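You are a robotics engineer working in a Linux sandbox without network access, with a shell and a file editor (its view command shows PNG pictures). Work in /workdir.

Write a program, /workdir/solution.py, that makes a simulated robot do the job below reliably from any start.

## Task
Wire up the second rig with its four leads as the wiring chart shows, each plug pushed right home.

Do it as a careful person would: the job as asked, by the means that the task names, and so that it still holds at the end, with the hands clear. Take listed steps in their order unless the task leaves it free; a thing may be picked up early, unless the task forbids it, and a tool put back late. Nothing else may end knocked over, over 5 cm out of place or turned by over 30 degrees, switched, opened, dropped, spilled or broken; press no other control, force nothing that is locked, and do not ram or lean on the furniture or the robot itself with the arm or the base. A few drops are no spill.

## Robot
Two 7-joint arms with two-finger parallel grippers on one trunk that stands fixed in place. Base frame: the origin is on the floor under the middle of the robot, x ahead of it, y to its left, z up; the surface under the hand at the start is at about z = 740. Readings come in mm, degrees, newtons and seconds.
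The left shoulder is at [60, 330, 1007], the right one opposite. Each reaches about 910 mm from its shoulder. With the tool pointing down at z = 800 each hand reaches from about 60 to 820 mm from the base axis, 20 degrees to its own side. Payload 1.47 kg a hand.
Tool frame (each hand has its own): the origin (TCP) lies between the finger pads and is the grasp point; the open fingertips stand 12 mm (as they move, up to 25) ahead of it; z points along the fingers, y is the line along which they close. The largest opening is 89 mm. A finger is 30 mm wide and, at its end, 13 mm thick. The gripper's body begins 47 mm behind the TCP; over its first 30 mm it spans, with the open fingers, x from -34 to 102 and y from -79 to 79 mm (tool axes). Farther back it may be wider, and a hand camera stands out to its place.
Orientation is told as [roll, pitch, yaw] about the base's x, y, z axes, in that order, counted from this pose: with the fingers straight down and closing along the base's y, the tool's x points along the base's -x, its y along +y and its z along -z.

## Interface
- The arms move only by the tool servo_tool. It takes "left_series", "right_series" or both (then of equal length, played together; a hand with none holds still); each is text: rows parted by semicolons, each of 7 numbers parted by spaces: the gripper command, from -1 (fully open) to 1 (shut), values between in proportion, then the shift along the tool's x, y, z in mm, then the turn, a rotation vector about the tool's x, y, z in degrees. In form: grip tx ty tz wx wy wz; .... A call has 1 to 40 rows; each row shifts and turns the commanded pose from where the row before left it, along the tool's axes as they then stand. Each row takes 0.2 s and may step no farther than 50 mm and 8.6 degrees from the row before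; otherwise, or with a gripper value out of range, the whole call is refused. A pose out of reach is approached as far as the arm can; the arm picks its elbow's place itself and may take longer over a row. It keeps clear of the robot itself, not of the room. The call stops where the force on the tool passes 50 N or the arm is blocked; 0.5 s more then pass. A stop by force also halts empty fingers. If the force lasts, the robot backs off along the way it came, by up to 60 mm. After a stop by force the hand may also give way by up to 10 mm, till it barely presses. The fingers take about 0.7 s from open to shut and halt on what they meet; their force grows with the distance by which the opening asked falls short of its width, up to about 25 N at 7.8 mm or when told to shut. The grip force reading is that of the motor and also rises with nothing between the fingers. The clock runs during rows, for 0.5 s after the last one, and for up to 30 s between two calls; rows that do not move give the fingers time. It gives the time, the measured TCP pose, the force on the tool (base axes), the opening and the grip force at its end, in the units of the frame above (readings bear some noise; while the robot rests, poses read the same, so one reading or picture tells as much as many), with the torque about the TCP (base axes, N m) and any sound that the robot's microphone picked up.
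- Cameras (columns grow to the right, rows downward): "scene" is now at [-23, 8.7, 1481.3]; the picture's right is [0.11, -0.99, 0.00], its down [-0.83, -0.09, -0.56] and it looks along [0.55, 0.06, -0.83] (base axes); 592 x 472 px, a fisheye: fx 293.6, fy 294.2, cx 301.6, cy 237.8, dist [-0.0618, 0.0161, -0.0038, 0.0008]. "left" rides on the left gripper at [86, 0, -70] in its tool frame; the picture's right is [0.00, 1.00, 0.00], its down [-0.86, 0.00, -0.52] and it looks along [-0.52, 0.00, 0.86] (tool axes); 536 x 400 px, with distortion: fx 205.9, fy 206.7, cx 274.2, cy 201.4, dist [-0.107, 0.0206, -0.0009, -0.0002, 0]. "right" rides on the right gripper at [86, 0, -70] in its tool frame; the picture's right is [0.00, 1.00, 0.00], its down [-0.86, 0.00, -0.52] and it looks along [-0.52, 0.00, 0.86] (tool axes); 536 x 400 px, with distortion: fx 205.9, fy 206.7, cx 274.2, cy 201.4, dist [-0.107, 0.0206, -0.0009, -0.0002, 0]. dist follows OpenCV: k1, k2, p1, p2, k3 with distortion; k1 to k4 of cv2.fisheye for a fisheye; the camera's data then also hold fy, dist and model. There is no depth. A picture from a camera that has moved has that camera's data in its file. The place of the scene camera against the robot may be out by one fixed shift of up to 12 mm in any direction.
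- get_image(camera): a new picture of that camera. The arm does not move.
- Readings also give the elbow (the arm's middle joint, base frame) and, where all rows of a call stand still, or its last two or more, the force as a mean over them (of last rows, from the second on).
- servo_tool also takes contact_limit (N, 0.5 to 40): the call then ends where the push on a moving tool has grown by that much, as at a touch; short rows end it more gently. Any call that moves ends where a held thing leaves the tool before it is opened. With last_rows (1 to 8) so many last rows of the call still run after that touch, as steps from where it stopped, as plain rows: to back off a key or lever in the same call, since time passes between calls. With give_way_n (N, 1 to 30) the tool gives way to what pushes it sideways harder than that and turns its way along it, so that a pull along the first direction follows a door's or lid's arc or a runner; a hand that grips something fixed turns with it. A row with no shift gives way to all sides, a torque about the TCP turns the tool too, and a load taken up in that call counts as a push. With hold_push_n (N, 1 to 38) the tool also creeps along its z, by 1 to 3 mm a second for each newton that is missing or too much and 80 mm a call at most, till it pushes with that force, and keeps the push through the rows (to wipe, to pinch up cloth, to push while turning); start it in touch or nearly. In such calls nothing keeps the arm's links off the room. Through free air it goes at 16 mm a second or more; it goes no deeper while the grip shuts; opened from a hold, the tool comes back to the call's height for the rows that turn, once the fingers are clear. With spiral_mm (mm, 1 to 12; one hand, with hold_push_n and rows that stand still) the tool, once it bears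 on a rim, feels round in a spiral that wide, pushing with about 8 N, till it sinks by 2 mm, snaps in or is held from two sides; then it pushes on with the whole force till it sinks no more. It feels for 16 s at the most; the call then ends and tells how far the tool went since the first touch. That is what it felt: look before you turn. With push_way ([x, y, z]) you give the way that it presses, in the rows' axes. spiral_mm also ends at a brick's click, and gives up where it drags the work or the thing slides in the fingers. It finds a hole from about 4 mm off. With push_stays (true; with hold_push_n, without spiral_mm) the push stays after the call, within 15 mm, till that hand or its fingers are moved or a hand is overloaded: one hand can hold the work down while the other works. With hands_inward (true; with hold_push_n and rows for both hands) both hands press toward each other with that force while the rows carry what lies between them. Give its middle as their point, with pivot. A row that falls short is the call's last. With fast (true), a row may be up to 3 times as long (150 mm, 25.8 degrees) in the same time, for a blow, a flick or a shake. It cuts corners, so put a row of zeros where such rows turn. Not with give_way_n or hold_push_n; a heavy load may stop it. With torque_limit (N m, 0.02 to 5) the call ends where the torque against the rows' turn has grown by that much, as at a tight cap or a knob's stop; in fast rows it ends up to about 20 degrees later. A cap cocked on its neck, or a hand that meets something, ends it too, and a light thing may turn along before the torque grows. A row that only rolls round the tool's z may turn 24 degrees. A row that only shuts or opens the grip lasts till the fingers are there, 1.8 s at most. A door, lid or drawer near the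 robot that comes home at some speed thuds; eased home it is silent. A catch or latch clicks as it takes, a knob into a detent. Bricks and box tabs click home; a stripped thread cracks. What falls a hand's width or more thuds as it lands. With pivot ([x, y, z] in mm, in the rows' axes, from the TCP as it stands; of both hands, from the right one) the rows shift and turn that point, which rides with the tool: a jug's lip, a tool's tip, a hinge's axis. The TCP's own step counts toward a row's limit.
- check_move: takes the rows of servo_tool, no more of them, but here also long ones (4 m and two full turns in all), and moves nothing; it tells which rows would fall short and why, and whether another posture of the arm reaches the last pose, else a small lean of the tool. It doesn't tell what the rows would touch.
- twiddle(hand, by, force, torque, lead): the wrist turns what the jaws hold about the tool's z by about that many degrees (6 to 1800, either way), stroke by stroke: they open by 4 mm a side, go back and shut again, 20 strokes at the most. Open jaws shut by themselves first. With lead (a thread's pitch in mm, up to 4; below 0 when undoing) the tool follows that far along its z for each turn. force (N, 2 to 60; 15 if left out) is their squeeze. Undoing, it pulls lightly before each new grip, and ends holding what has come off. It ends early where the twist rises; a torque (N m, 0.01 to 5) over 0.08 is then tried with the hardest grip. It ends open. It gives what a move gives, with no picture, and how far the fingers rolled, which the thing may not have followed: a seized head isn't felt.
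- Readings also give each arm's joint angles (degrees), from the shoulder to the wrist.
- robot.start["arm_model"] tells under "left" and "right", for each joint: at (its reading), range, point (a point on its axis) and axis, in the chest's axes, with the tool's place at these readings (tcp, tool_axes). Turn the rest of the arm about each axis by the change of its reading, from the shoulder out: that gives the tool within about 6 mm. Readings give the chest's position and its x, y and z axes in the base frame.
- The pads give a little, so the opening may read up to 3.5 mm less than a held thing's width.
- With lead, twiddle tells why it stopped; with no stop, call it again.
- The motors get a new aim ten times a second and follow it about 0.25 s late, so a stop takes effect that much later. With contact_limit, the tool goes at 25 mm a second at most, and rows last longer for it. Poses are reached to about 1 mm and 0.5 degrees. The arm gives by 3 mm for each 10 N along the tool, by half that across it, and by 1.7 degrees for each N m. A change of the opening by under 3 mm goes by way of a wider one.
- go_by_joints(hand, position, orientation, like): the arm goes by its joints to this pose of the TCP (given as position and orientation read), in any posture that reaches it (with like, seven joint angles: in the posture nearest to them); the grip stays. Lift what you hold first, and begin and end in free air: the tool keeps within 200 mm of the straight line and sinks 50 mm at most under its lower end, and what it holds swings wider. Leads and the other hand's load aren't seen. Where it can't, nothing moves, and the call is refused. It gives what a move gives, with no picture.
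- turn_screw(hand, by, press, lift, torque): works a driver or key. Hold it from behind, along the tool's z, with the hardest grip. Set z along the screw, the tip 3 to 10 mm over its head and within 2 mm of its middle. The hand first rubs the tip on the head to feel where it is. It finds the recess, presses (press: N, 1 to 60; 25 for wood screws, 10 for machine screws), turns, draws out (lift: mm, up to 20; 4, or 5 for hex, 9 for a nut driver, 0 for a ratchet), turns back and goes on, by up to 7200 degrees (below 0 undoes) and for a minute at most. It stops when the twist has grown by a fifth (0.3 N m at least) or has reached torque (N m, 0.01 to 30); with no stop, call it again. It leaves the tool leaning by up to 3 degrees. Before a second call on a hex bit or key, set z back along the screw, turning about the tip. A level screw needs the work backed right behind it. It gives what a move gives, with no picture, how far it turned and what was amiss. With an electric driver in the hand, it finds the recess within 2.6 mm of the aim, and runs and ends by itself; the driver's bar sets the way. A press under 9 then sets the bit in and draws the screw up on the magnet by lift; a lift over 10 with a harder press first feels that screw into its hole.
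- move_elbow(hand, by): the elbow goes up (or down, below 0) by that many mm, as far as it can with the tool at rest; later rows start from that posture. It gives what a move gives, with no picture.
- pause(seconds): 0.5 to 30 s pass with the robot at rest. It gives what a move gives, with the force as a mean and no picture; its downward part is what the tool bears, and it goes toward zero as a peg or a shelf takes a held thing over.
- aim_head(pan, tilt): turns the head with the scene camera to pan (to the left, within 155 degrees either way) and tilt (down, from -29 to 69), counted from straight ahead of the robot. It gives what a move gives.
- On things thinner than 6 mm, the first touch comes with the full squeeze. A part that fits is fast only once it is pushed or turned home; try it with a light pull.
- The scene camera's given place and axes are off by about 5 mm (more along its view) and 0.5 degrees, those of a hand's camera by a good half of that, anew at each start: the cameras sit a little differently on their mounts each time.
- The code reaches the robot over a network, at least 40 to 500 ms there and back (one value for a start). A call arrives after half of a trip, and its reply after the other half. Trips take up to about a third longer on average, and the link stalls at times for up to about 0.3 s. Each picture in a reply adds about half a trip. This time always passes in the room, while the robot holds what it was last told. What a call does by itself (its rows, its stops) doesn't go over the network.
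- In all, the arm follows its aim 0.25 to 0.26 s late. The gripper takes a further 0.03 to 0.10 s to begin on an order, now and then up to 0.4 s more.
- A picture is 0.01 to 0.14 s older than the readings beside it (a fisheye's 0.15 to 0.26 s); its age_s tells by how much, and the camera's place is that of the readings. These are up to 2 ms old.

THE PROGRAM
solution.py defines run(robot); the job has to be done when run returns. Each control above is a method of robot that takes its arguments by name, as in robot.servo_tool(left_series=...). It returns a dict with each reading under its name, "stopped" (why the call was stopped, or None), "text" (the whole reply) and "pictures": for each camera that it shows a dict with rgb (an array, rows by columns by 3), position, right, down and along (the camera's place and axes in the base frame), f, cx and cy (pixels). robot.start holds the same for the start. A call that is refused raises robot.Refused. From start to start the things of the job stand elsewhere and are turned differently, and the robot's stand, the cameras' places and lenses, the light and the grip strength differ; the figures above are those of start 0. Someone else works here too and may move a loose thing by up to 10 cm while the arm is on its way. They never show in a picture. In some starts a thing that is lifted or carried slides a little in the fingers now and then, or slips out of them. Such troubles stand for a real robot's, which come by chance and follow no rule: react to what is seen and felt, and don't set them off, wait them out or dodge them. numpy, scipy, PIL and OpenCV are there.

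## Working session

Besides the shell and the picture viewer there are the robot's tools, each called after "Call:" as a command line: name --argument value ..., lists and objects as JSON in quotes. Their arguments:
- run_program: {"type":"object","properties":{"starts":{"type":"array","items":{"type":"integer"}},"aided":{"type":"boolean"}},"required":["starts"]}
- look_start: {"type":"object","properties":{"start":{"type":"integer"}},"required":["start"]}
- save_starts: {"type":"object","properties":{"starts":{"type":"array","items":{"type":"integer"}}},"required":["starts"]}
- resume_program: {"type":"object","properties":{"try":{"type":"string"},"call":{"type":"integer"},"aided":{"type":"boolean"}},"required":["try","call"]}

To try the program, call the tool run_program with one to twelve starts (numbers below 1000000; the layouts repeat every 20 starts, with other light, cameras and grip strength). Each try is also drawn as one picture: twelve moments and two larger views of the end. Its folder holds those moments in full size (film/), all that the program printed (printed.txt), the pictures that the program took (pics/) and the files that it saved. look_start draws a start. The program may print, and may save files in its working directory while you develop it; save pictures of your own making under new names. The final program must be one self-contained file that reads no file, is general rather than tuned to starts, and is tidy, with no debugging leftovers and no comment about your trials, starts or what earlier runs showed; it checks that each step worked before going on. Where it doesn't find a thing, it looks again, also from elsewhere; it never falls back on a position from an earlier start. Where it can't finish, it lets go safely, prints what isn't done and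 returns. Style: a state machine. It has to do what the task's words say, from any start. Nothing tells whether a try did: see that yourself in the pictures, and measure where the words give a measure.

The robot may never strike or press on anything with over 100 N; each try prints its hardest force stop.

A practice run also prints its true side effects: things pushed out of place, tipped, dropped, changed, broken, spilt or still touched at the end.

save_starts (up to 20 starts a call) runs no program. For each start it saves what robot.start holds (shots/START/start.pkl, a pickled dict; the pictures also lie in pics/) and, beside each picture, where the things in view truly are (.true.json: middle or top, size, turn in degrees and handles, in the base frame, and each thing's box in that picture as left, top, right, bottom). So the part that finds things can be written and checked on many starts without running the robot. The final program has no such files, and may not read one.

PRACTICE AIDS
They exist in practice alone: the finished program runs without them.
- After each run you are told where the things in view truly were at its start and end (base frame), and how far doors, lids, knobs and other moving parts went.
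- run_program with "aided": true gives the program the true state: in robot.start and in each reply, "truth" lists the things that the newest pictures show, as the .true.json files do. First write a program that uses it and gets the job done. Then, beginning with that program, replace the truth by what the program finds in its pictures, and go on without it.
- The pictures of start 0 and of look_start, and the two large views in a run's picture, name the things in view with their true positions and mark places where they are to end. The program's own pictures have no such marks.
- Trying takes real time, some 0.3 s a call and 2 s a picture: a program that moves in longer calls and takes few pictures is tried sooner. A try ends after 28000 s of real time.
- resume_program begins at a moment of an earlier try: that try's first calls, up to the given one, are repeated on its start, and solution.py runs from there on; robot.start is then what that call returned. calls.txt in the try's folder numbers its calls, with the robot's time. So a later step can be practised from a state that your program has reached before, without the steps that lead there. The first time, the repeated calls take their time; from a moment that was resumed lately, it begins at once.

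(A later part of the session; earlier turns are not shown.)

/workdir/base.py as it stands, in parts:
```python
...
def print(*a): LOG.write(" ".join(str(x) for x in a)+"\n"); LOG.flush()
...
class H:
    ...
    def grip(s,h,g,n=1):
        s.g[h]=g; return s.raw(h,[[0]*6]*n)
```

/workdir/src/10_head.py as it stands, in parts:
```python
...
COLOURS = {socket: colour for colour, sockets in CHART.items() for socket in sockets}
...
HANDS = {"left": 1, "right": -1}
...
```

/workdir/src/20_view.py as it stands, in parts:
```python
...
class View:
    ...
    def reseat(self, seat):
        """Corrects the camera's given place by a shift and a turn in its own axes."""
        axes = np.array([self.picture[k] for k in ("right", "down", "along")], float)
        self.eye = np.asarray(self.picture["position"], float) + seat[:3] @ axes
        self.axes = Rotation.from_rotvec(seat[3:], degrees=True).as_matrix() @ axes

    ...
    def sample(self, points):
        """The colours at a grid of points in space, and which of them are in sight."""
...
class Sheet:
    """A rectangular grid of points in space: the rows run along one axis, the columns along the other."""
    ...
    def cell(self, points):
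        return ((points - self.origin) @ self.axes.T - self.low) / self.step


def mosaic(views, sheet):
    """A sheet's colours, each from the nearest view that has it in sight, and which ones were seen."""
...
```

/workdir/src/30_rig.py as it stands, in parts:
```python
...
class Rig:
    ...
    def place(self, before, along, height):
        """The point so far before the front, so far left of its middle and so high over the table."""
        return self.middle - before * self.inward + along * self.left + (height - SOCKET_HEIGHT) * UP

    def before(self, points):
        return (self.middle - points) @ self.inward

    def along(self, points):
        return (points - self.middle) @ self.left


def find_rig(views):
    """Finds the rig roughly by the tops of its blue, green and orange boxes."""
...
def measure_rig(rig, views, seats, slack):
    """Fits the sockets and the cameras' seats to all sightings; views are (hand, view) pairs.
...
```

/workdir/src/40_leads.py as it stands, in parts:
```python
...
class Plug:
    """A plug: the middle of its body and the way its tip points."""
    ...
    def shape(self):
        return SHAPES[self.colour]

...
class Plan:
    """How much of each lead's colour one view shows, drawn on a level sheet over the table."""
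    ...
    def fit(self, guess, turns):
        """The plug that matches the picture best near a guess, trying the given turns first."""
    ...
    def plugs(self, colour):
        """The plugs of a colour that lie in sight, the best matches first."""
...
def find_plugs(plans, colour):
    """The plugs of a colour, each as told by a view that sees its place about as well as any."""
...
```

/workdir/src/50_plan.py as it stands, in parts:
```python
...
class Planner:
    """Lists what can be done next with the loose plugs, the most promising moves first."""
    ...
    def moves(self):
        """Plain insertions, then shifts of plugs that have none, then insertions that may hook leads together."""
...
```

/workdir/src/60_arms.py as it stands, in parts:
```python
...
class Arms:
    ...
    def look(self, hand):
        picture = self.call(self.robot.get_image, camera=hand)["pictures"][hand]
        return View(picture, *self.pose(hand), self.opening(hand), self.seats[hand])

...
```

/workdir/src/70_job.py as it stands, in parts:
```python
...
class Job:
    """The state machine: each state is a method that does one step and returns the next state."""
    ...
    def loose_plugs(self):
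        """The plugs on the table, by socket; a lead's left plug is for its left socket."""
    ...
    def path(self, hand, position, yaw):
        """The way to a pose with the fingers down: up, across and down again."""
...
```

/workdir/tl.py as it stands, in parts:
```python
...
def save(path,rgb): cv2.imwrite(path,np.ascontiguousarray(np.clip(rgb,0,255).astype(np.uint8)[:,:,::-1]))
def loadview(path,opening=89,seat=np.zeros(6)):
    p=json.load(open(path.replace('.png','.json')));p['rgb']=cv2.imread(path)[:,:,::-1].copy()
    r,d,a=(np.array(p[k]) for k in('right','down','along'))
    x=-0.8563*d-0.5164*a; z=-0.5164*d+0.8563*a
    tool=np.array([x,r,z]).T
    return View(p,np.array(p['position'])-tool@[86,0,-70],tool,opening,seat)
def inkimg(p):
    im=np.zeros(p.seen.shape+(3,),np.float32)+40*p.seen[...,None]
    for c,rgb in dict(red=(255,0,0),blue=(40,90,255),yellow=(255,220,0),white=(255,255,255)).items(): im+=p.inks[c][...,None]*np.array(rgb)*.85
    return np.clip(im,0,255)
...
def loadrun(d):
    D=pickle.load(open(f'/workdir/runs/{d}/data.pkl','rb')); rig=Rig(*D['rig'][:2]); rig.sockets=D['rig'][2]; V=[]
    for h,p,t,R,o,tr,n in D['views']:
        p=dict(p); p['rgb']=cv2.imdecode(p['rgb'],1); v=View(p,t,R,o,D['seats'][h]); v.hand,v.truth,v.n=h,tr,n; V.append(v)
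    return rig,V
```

View /workdir/runs/028_start41808/film.png

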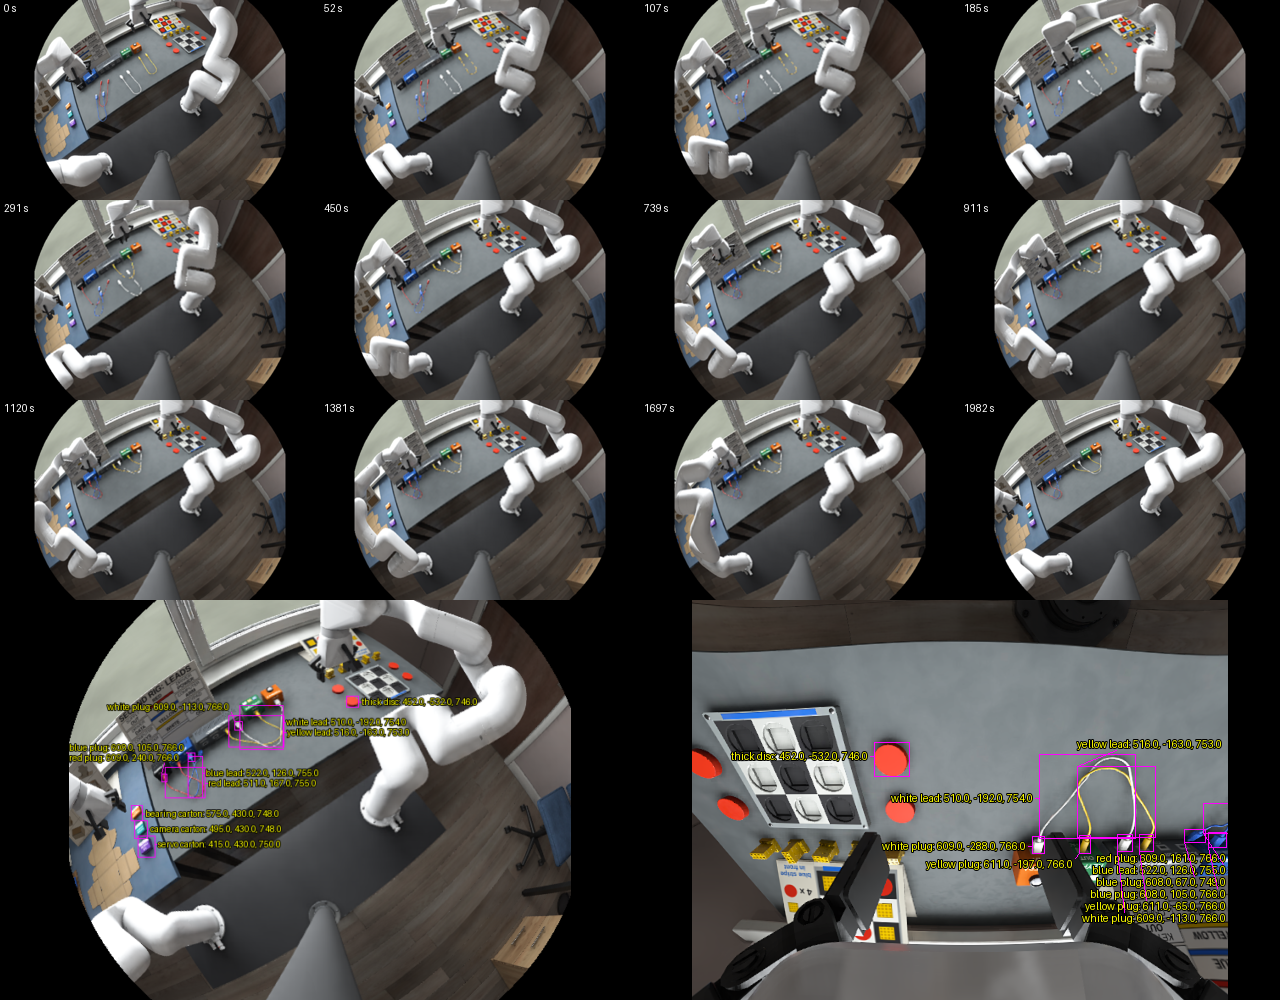

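```bash
cd /workdir && cat mv.py lv.py tops.py tl.py; ls runs/028_start91507/pics | head -4; cat runs/028_start91507/pics/$(ls runs/028_start91507/pics | grep json | tail -1); cut -c1-70 runs/028_start80214/printed.txt
```

```text
import sys,re
for d in sys.argv[1:]:
    L=open(f'runs/{d}/log.txt').read().splitlines(); last=''; print('==',d); pic=0
    for l in L:
        m=re.search(r'#(\d+)',l)
        if m: pic=m.group(1)
        if l.startswith('  try'): last=re.sub(r' cost\S+| tool\S+','',l[6:])
        elif l in('CARRY','SHIFT'): print(pic,l[0],last)
        elif l in('REGRIP',) or 'SETBACK' in l: print(pic,l[:50])
import sys,re,glob
run=sys.argv[1]; mode=sys.argv[2] if len(sys.argv)>2 else 's'
def clean(l):
    l=re.sub(r"(left|right)_mean force: \[[^]]*\]( \| )?","",l); l=re.sub(r"(left|right) joints allow[^]]*\]( \| )?","",l)
    l=l.replace(", 'push_way': [-1, 0, 0]","").replace("the force on the tool changed by as much as was asked; the commanded","touch")
    return l.strip()
for d in sorted((glob.glob(f'runs/{run}') or glob.glob(f'runs/{run}*'))):
    L=[clean(l) for l in open(d+'/log.txt').read().splitlines()]
    print('==',d)
    if mode=='s':
        out=[];last=None;n=0
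        for l in L:
            m=re.match(r'#(\d+)',l)
            if m: n=int(m.group(1))
            if l.startswith('try'): last=l
            if l=='GRIP' and ('w3.5' in last or last.count('°')>1): out.append(f'{n} shift '+last[4:])
            if re.search('SETBACK|END|not occ|spiral|pop|thud|Traceback|Error|REGRIP',l): out.append(f'{n} '+(re.sub(r'#.*spiral_mm.*?}','spiral',l))[:170])
        print('\n'.join(out))
    elif mode=='g':
        for l in L:
            if re.search(sys.argv[3],l): print(l[:int(sys.argv[4]) if len(sys.argv)>4 else 200])
    else:
        a,b=int(sys.argv[2]),int(sys.argv[3]); n=0
        for l in L:
            m=re.match(r'#(\d+)',l)
            if m: n=int(m.group(1))
            if a<=n<=b: print(l[:int(sys.argv[4]) if len(sys.argv)>4 else 170])
from tl import *
def tops(d,out,cols=3,scale=0.8,sel=None):
    rig,V=loadrun(d); ims=[]
    for i in range(len(V)-1):
        if 960<V[i].tcp[2]<980 and V[i+1].tcp[2]>960 and V[i+1].n==V[i].n+1:
            sh=Sheet(rig.place(0,0,6),-rig.inward,(-15,290),-rig.left,(-350,350),1/scale)
            c,seen=mosaic(V[i:i+2],sh); c=np.clip(c*130/np.median(c[seen]),0,255).astype(np.uint8)
            cv2.putText(c,f'#{V[i].n}',(3,c.shape[0]-5),0,.5,(255,255,0),1); ims.append(c)
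    if sel: ims=ims[sel]
    ims+=[ims[0]*0]*(-len(ims)%cols)
    save(out,np.vstack([np.hstack(ims[k:k+cols]) for k in range(0,len(ims),cols)]))
if __name__=='__main__': tops(sys.argv[1],'v/tops.png',sel=eval('np.s_['+sys.argv[2]+']') if len(sys.argv)>2 else None)
import glob,json,cv2,numpy as np,pickle,sys,time
src=''.join(open(f).read() for f in sorted(glob.glob('/workdir/src/[1-8]*.py')))
exec(compile(src,'main','exec'),globals())
def save(path,rgb): cv2.imwrite(path,np.ascontiguousarray(np.clip(rgb,0,255).astype(np.uint8)[:,:,::-1]))
def loadview(path,opening=89,seat=np.zeros(6)):
    p=json.load(open(path.replace('.png','.json')));p['rgb']=cv2.imread(path)[:,:,::-1].copy()
    r,d,a=(np.array(p[k]) for k in('right','down','along'))
    x=-0.8563*d-0.5164*a; z=-0.5164*d+0.8563*a
    tool=np.array([x,r,z]).T
    return View(p,np.array(p['position'])-tool@[86,0,-70],tool,opening,seat)
def inkimg(p):
    im=np.zeros(p.seen.shape+(3,),np.float32)+40*p.seen[...,None]
    for c,rgb in dict(red=(255,0,0),blue=(40,90,255),yellow=(255,220,0),white=(255,255,255)).items(): im+=p.inks[c][...,None]*np.array(rgb)*.85
    return np.clip(im,0,255)
def drawplug(im,sheet,pl,col=(0,255,0)):
    L,W=pl.shape.length/2,pl.shape.width/2
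    pts=sheet.cell(pl.point(np.array([L,-L,-L,L,L+8,L]),np.array([W,W,-W,-W,0,W])))[:,::-1]
    cv2.polylines(im,[np.round(pts*16).astype(np.int32)],False,col,1,cv2.LINE_AA,4)
def loadrun(d):
    D=pickle.load(open(f'/workdir/runs/{d}/data.pkl','rb')); rig=Rig(*D['rig'][:2]); rig.sockets=D['rig'][2]; V=[]
    for h,p,t,R,o,tr,n in D['views']:
        p=dict(p); p['rgb']=cv2.imdecode(p['rgb'],1); v=View(p,t,R,o,D['seats'][h]); v.hand,v.truth,v.n=h,tr,n; V.append(v)
    return rig,V
000_left.json
000_left.png
000_right.json
000_right.png
{"position": [474.6, 18.2, 914.2], "right": [0.9894, -0.1448, -0.0006], "down": [-0.1232, -0.8437, 0.5224], "along": [-0.0762, -0.5168, -0.8527], "f": 205.9, "cx": 274.2, "cy": 201.4, "fy": 206.7, "dist": [-0.107, 0.0206, -0.0009, -0.0002, 0], "model": "radial", "age_s": 0.104}Setback: a move was stopped: stopped in row 9 (right hand): the force 
Setback: a move was stopped: stopped in row 9 (right hand): the force 
Setback: a move was stopped: stopped in row 9 (right hand): the force 
Setback: a move was stopped: stopped in row 11 (right hand): the force
Setback: a move was stopped: stopped in row 11 (right hand): the force
Setback: a move was stopped: stopped in row 9 (right hand): the force 
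Setback: a move was stopped: stopped in row 8 (right hand): the force 
Setback: a move was stopped: stopped in row 9 (left hand): the force o
Setback: a move was stopped: stopped in row 9 (right hand): the force 
Setback: a move was stopped: stopped in row 9 (right hand): the force 
Setback: a move was stopped: stopped in row 9 (right hand): the force 
Setback: a move was stopped: stopped in row 9 (left hand): the force o
Setback: a move was stopped: stopped in row 9 (right hand): the force 
Setback: a move was stopped: stopped in row 10 (right hand): the force
Setback: the fingers came down on something.
Setback: a move was stopped: stopped in row 9 (left hand): the force o
Setback: a move was stopped: stopped in row 10 (left hand): the force 
Not done: yellow lead in computer KEYS.
```

```bash
cd /workdir && cat > rp.py <<'EOF'
from tl import *
import os,re
def loadpics(d):
    fs=sorted(glob.glob(f'/workdir/runs/{d}/pics/*.png'),key=lambda f:int(os.path.basename(f).split('_')[0]))
    fs=[f for f in fs if 'scene' not in f and not os.path.basename(f).startswith('000')]
    calls=[l.split() for l in open(f'/workdir/runs/{d}/calls.txt') if 'get_image' in l]
    V=[]
    for f,c in zip(fs,calls):
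        v=loadview(f); v.hand='left' if 'left' in f else 'right'; v.n=int(c[0]); v.t=float(c[1]); v.truth=None; V.append(v)
    assert len(fs)==len(calls),(len(fs),len(calls))
    rig=find_rig(V[:2]); seats={h:np.zeros(6) for h in HANDS}; views=[(v.hand,v) for v in V[2:14]]
    rig,_=measure_rig(rig,views[:1],dict(seats),20)
    for s in (8,3): rig,sup=measure_rig(rig,views,seats,s)
    for v in V: v.reseat(seats[v.hand])
    return rig,V
def anyrun(d): return loadrun(d) if os.path.exists(f'/workdir/runs/{d}/data.pkl') else loadpics(d)
def tops(d,out,cols=3,scale=0.8,sel=None):
    rig,V=anyrun(d); ims=[]
    for i in range(len(V)-1):
        if 960<V[i].tcp[2]<980 and V[i+1].tcp[2]>960 and V[i+1].n==V[i].n+1:
            sh=Sheet(rig.place(0,0,6),-rig.inward,(-15,290),-rig.left,(-350,350),1/scale)
            c,seen=mosaic(V[i:i+2],sh); c=np.clip(c*130/np.median(c[seen]),0,255).astype(np.uint8)
            cv2.putText(c,f'#{V[i].n} v{i}',(3,c.shape[0]-5),0,.5,(255,255,0),1); ims.append(c)
    print(len(ims),'tops')
    if sel: ims=ims[sel]
    ims+=[ims[0]*0]*(-len(ims)%cols)
    save(out,np.vstack([np.hstack(ims[k:k+cols]) for k in range(0,len(ims),cols)]))
if __name__=='__main__': tops(sys.argv[1],sys.argv[2],sel=eval('np.s_['+sys.argv[3]+']') if len(sys.argv)>3 else None)
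EOF
mkdir -p v; python3 rp.py 028_start91507 v/a.png 0:18; python3 rp.py 028_start41808 v/b.png 0:15; python3 rp.py 028_start80214 v/c.png 0:18
```

```text
15 tops
28 tops
28 tops
```

View /workdir/v/a.png

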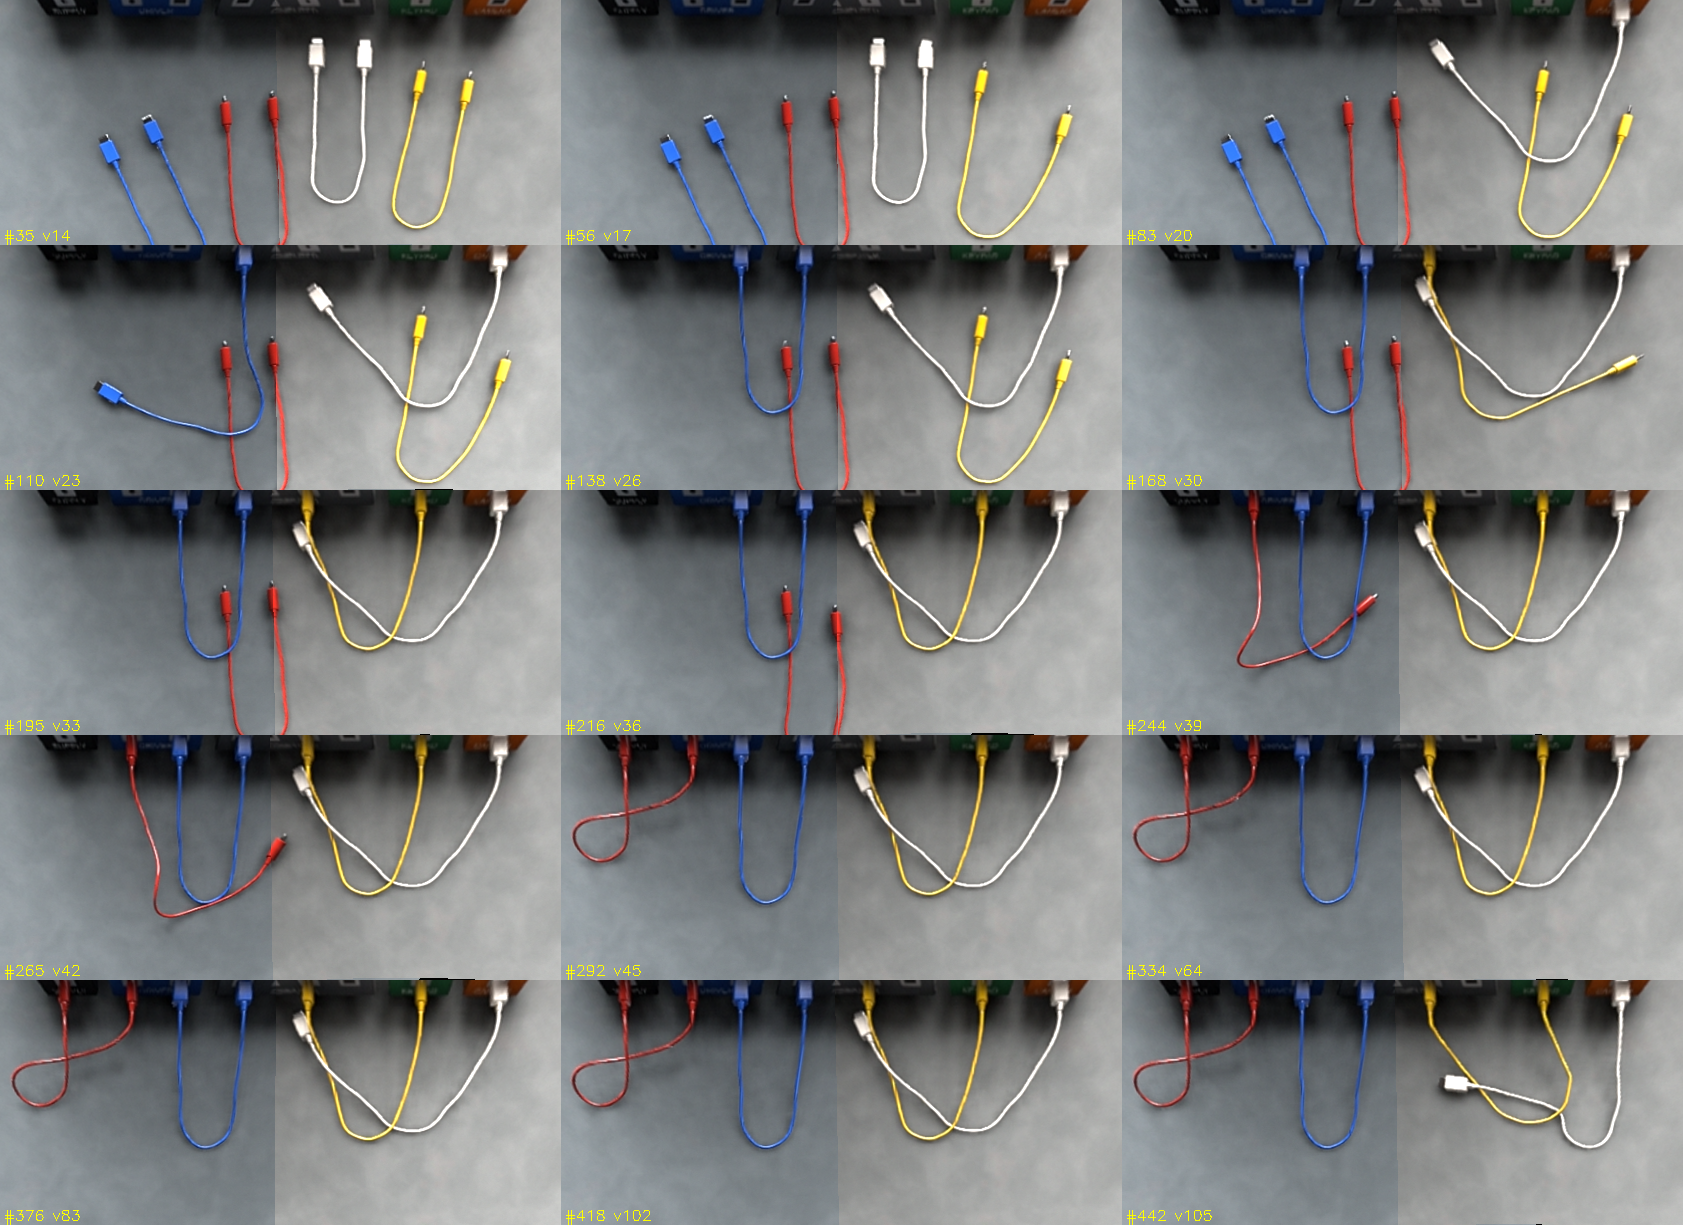

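View /workdir/v/b.png

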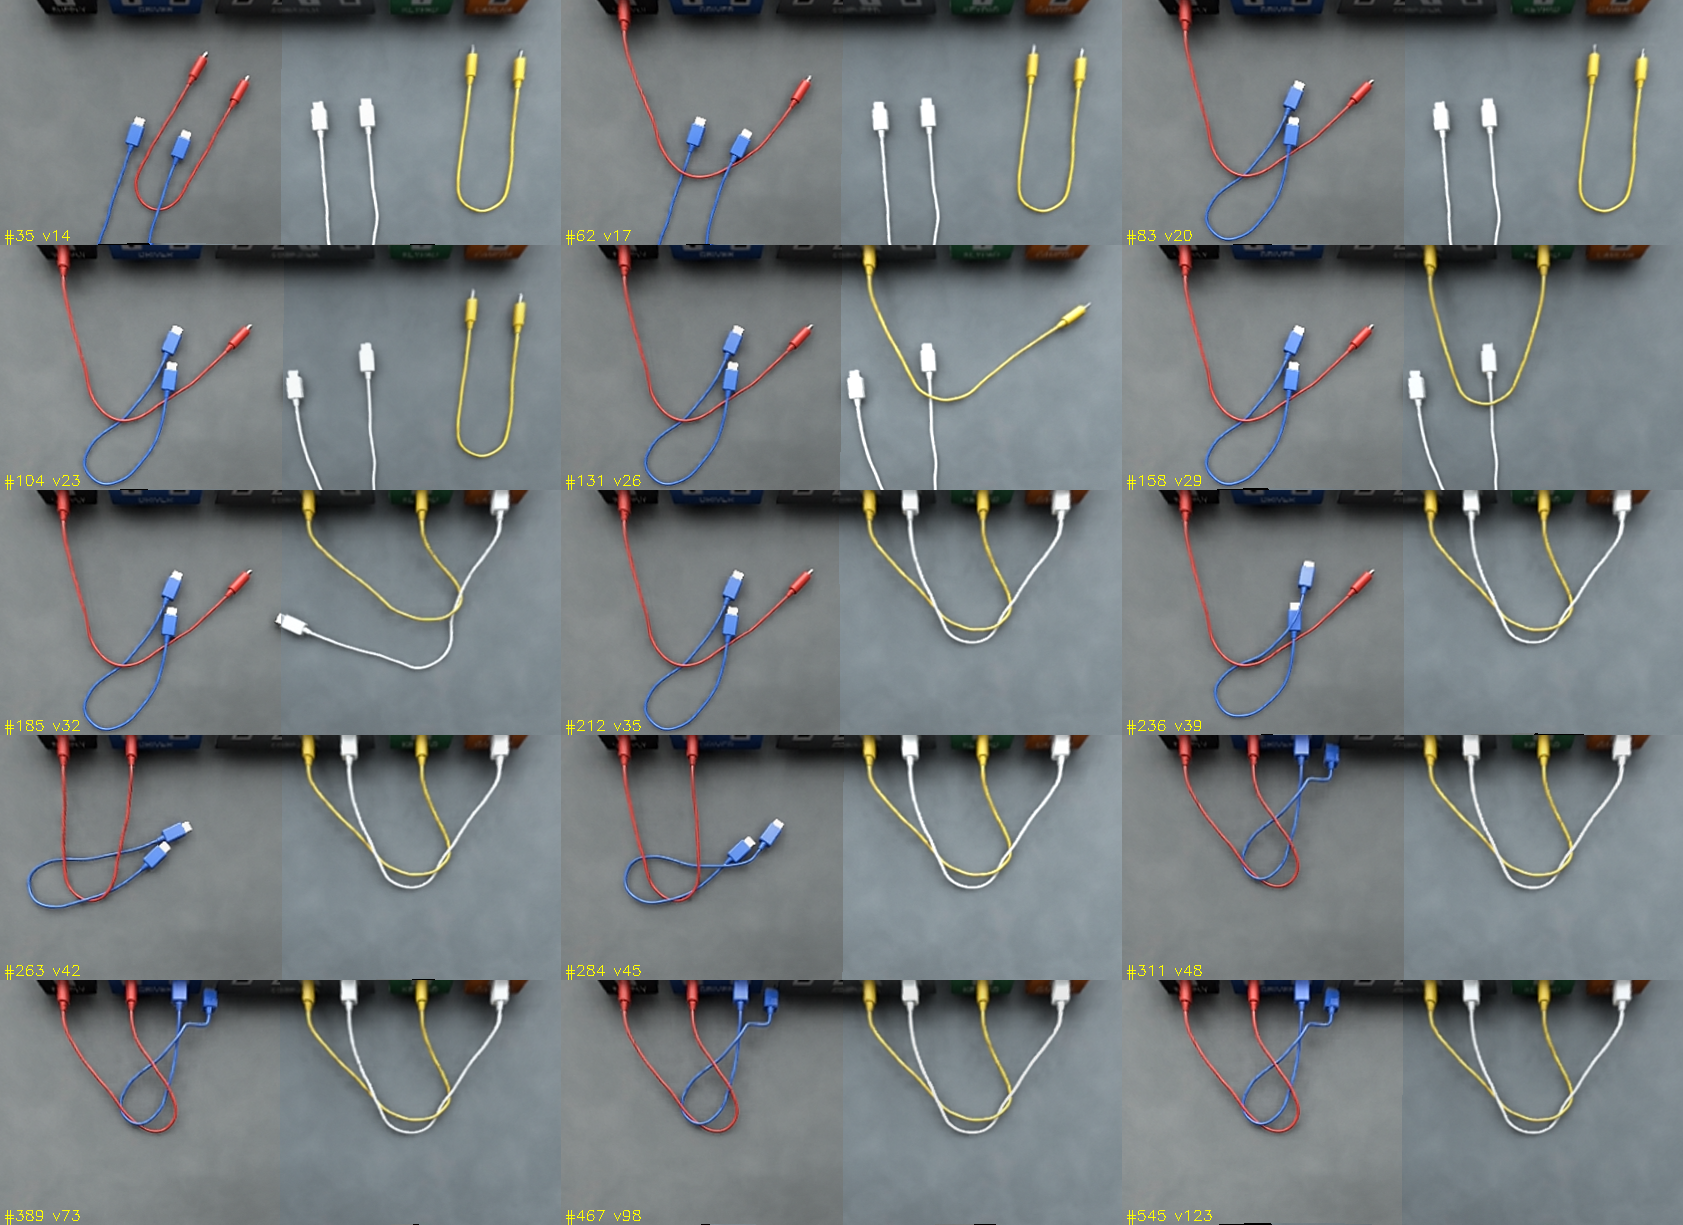

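View /workdir/v/c.png

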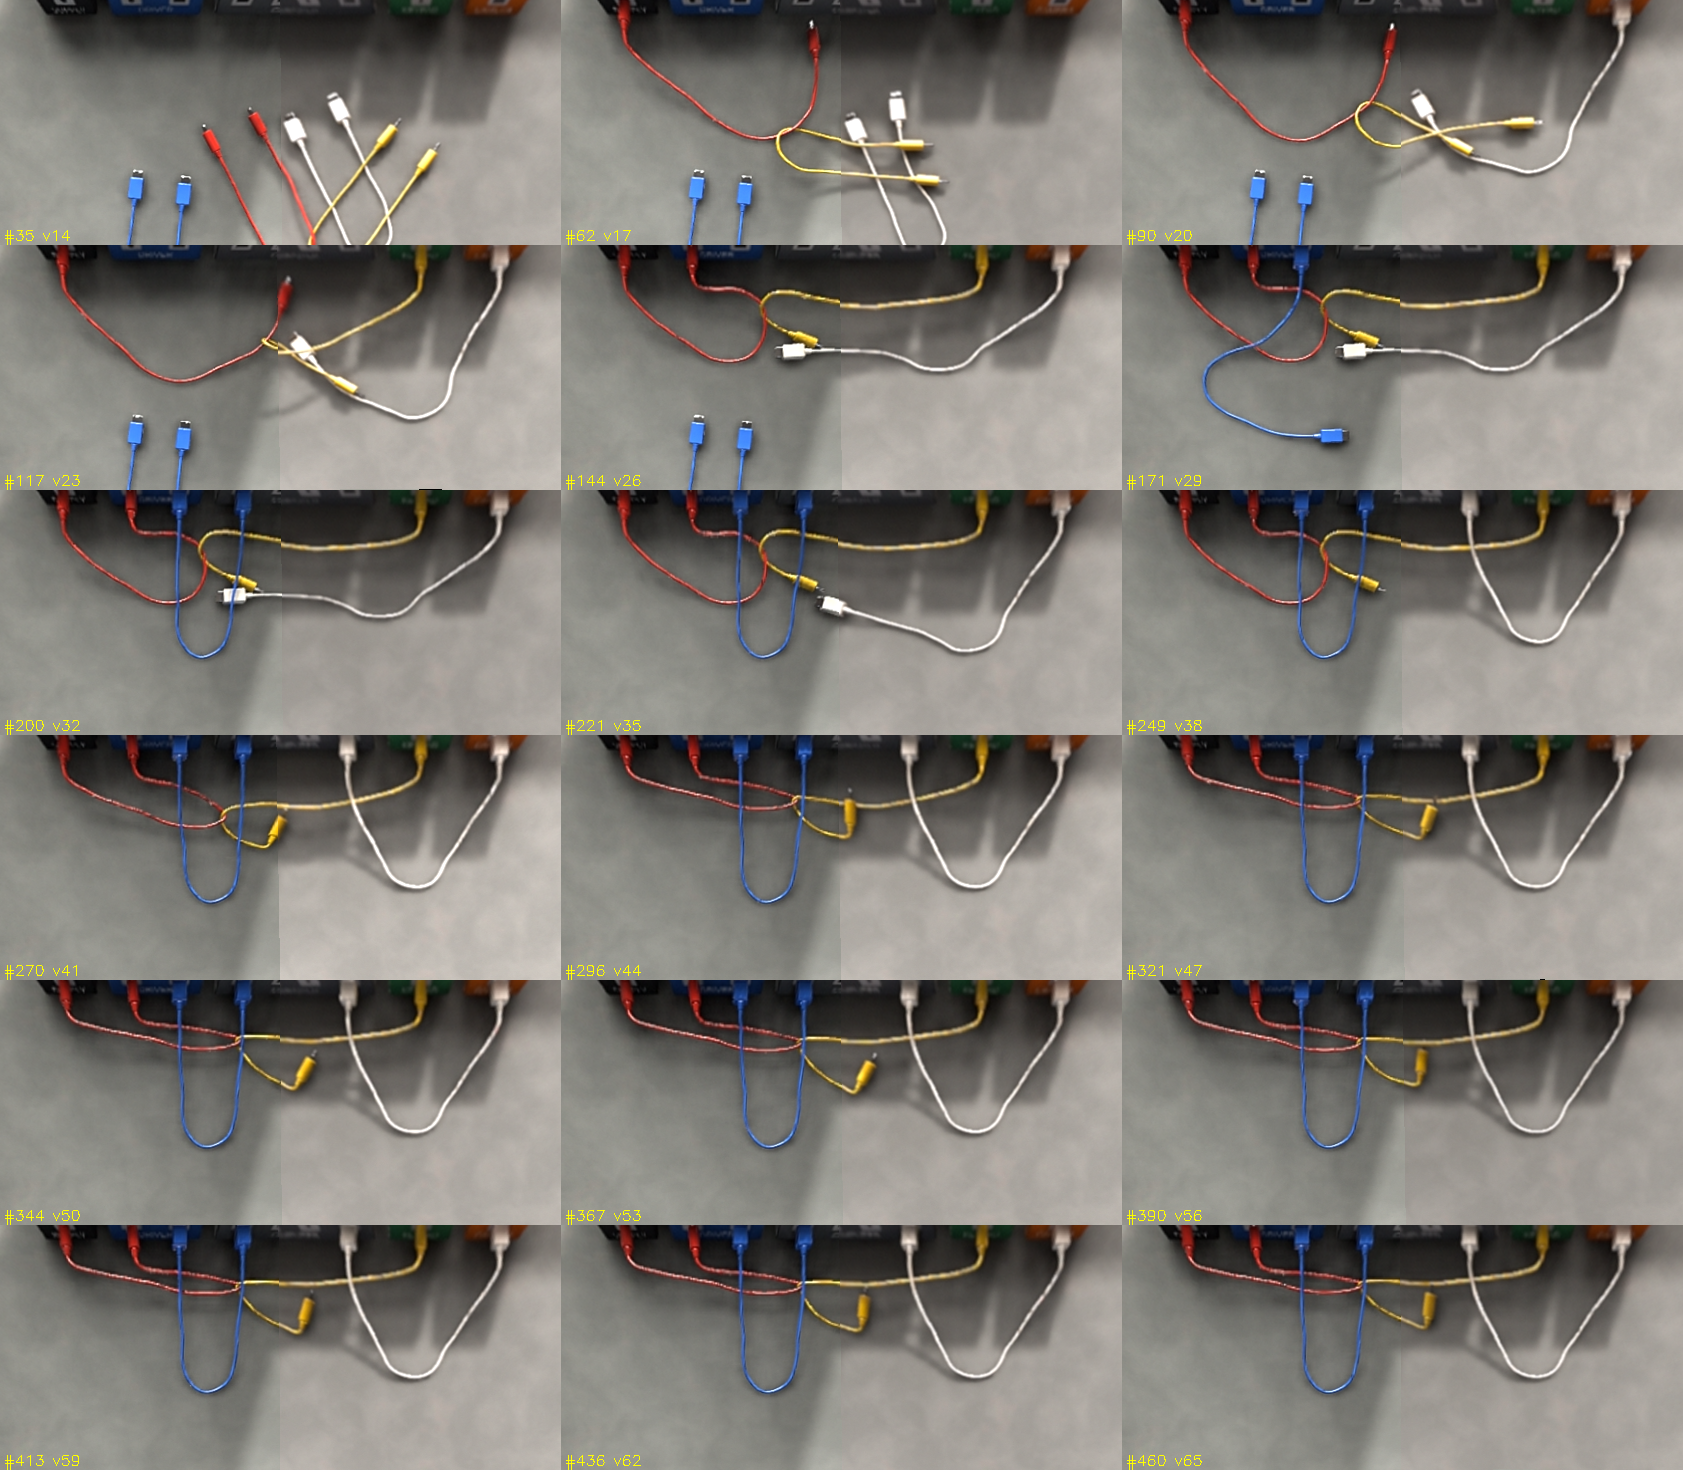

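```bash
cd /workdir && cat > rq.py <<'EOF'
from rp import *
def _f(v,n=0): return '['+' '.join(f'{x:.{n}f}' for x in np.ravel(v))+']'
def rel(rig,p): return f'(b{rig.before(p):.0f} a{rig.along(p):.0f})'
def pl(rig,p): return f'{p.colour}{rel(rig,p.centre)}{p.yaw:.0f}°s{p.score:.2f}'
def mkjob(rig,V,idx,seated):
    j=Job.__new__(Job); j.rig=rig; j.seated=set(seated); j.vantages=1 if len(idx)<4 else 5
    j.plans=[Plan(V[i],rig,reach=300 if V[i].tcp[2]>870 else 200) for i in idx]; j.tries=Counter(); j.misses=Counter(); j.snags=Counter()
    return j
def but(*names): return [s for s in COLOURS if not any(n in s for n in names)]
def show(rig,moves,n=6):
    for k,m in zip(range(n),moves): print('   ',m.hand,m.socket,'grip',rel(rig,m.grip.centre),f'w{m.grip.width} c{m.grip.cost:.2f} tool{m.tool_yaw:.0f} cost{m.cost:.2f}',pl(rig,m.spot) if m.spot else '')
EOF
cat > t40.py <<'EOF'
from rq import *
rig,V=anyrun('028_start91507')
for i in range(45,len(V)): print(i,V[i].n,V[i].hand[0],rel(rig,V[i].tcp),round(V[i].tcp[2]),end=' | ') if i<66 or i>100 else None
print()
for idx in ([45,46],range(45,55),[102,103],[102,103,104]):
    j=mkjob(rig,V,idx,but('CAM'))
    print(list(idx),[pl(rig,p) for p in find_plugs(j.plans,'white')])
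    pairs=j.loose_plugs(); print(' loose',{s:pl(rig,p) for s,p in pairs.items()})
    P=Planner(rig,j.plans,pairs,j.tries,j.misses); print(' trail',[len(t) for t in P.trails.values()]); show(rig,P.moves(),3)
EOF
python3 t40.py
```

```text
45 292 l (b127 a148) 970 | 46 293 r (b125 a-144) 972 | 47 297 r (b21 a-19) 847 | 48 300 l (b215 a229) 941 | 49 301 r (b215 a-230) 940 | 50 304 l (b90 a250) 909 | 51 305 r (b92 a-252) 912 | 52 308 l (b202 a125) 910 | 53 309 r (b200 a-124) 910 | 54 312 l (b80 a124) 902 | 55 313 r (b80 a-123) 903 | 56 316 l (b-26 a314) 844 | 57 318 l (b-26 a224) 845 | 58 320 l (b-27 a134) 845 | 59 322 l (b-21 a44) 847 | 60 325 r (b-25 a-315) 843 | 61 327 r (b-27 a-224) 842 | 62 329 r (b-23 a-135) 844 | 63 331 r (b-23 a-43) 845 | 64 334 l (b126 a145) 968 | 65 335 r (b124 a-144) 973 | 101 415 r (b-24 a-44) 846 | 102 418 l (b128 a144) 969 | 103 419 r (b126 a-144) 969 | 104 423 r (b22 a-21) 844 | 105 442 l (b127 a146) 970 | 106 443 r (b125 a-144) 969 | 107 447 r (b110 a-45) 845 | 
[45, 46] ['white(b44 a-33)30°s0.89', 'white(b15 a-272)-3°s0.75']
 loose {'computer CAM': 'white(b44 a-33)30°s0.89'}
 trail [14]
    right computer CAM grip (b128 a-97) w3.5 c1.00 tool-129 cost22.21 white(b73 a-103)78°s1.00
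    left computer CAM grip (b128 a-97) w3.5 c1.00 tool51 cost22.27 white(b73 a-103)78°s1.00
    right computer CAM grip (b123 a-90) w3.5 c1.27 tool-127 cost22.48 white(b73 a-105)80°s1.00
[45, 46, 47, 48, 49, 50, 51, 52, 53, 54] ['white(b15 a-265)-4°s0.76', 'white(b9 a81)97°s0.65', 'white(b5 a-80)-83°s0.65', 'white(b9 a-64)99°s0.63', 'white(b9 a-37)98°s0.62', 'white(b9 a66)99°s0.62', 'white(b4 a34)-82°s0.62', 'white(b4 a-23)-82°s0.62']
 loose {'computer CAM': 'white(b9 a81)97°s0.65'}
 trail [14]
[102, 103] ['white(b43 a-33)30°s0.92', 'white(b15 a-272)-3°s0.73']
 loose {'computer CAM': 'white(b43 a-33)30°s0.92'}
 trail [14]
    right computer CAM grip (b127 a-96) w3.5 c0.99 tool-128 cost22.20 white(b72 a-103)77°s1.00
    left computer CAM grip (b127 a-96) w3.5 c0.99 tool52 cost22.26 white(b72 a-103)77°s1.00
    right computer CAM grip (b123 a-90) w3.5 c1.31 tool-128 cost22.52 white(b72 a-105)80°s1.00
[102, 103, 104] ['white(b47 a-31)27°s0.85', 'white(b15 a-272)-3°s0.73', 'white(b6 a80)89°s0.66', 'white(b4 a38)-82°s0.62', 'white(b4 a66)82°s0.62', 'white(b5 a-81)-84°s0.62', 'white(b9 a-66)98°s0.59', 'white(b4 a20)82°s0.59', 'white(b4 a-35)-82°s0.59', 'white(b4 a-16)-82°s0.58']
 loose {'computer CAM': 'white(b47 a-31)27°s0.85'}
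 trail [14]
    right computer CAM grip (b131 a-98) w3.5 c0.95 tool-127 cost22.17 white(b89 a-112)66°s1.00
    left computer CAM grip (b131 a-98) w3.5 c0.95 tool53 cost22.25 white(b89 a-112)66°s1.00
    right computer CAM grip (b126 a-92) w3.5 c1.21 tool-126 cost22.41 white(b74 a-103)76°s1.00
```

```bash
cd /workdir && cat > t41.py <<'EOF'
from rq import *
rig,V=anyrun('028_start91507'); ims=[]
for i in (46,47,104):
    p=Plan(V[i],rig,reach=200); c,_=V[i].sample(p.sheet.points); k=inkimg(p)
    print(i,[pl(rig,q) for q in p.plugs('white')][:4], pl(rig,p.fit(Plug('white',rig.place(44,-33,6),30),[0])))
    r,cc=np.round(p.sheet.cell(rig.place(70,-33,6))).astype(int)
    for im in (c,k): ims.append(cv2.resize(im[r-70:r+68,cc-60:cc+60][::-1,::-1].astype(np.float32),None,fx=2.2,fy=2.2))
save('v/a.png',np.hstack(ims))
EOF
python3 t41.py
```

```text
46 ['white(b42 a-26)27°s0.78', 'white(b15 a-272)-4°s0.74'] white(b42 a-26)27°s0.78
47 ['white(b9 a81)97°s0.65', 'white(b5 a-80)-83°s0.65', 'white(b9 a-64)99°s0.63', 'white(b9 a-37)98°s0.62'] white(b47 a-31)27°s0.88
104 ['white(b47 a-31)27°s0.85', 'white(b6 a80)89°s0.66', 'white(b4 a38)-82°s0.62', 'white(b4 a66)82°s0.62'] white(b48 a-31)27°s0.85
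```

View /workdir/v/a.png

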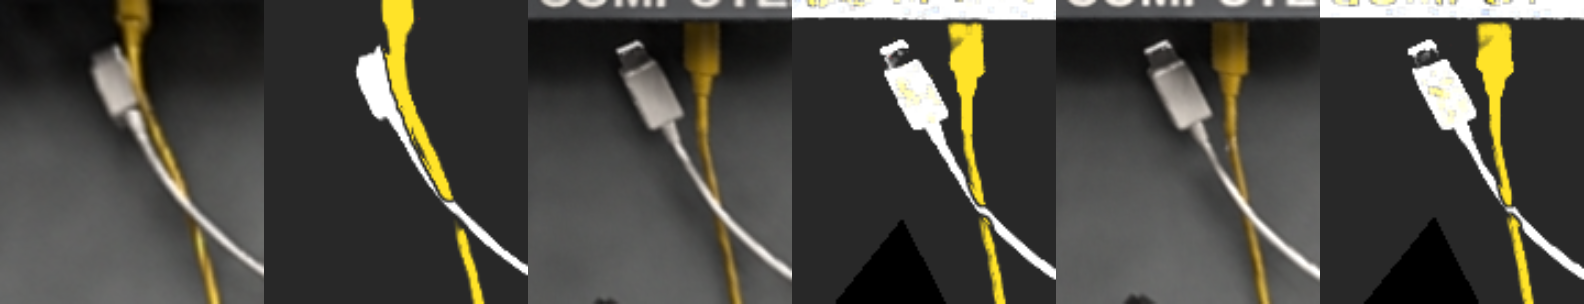

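```bash
cd /workdir && sed -i 's/def tops(d,out,cols=3,scale=0.8/def tops(d,out,cols=4,scale=0.62/' rp.py && python3 rp.py 028_start26311 v/a.png 0:20; python3 rp.py 028_start73101 v/b.png 0:20; python3 rp.py 028_start48204 v/c.png 0:20; python3 rp.py 028_start64917 v/d.png 0:20; python3 rp.py 027_start214 v/e.png 0:20
```

```text
17 tops
15 tops
14 tops
13 tops
8 tops
```

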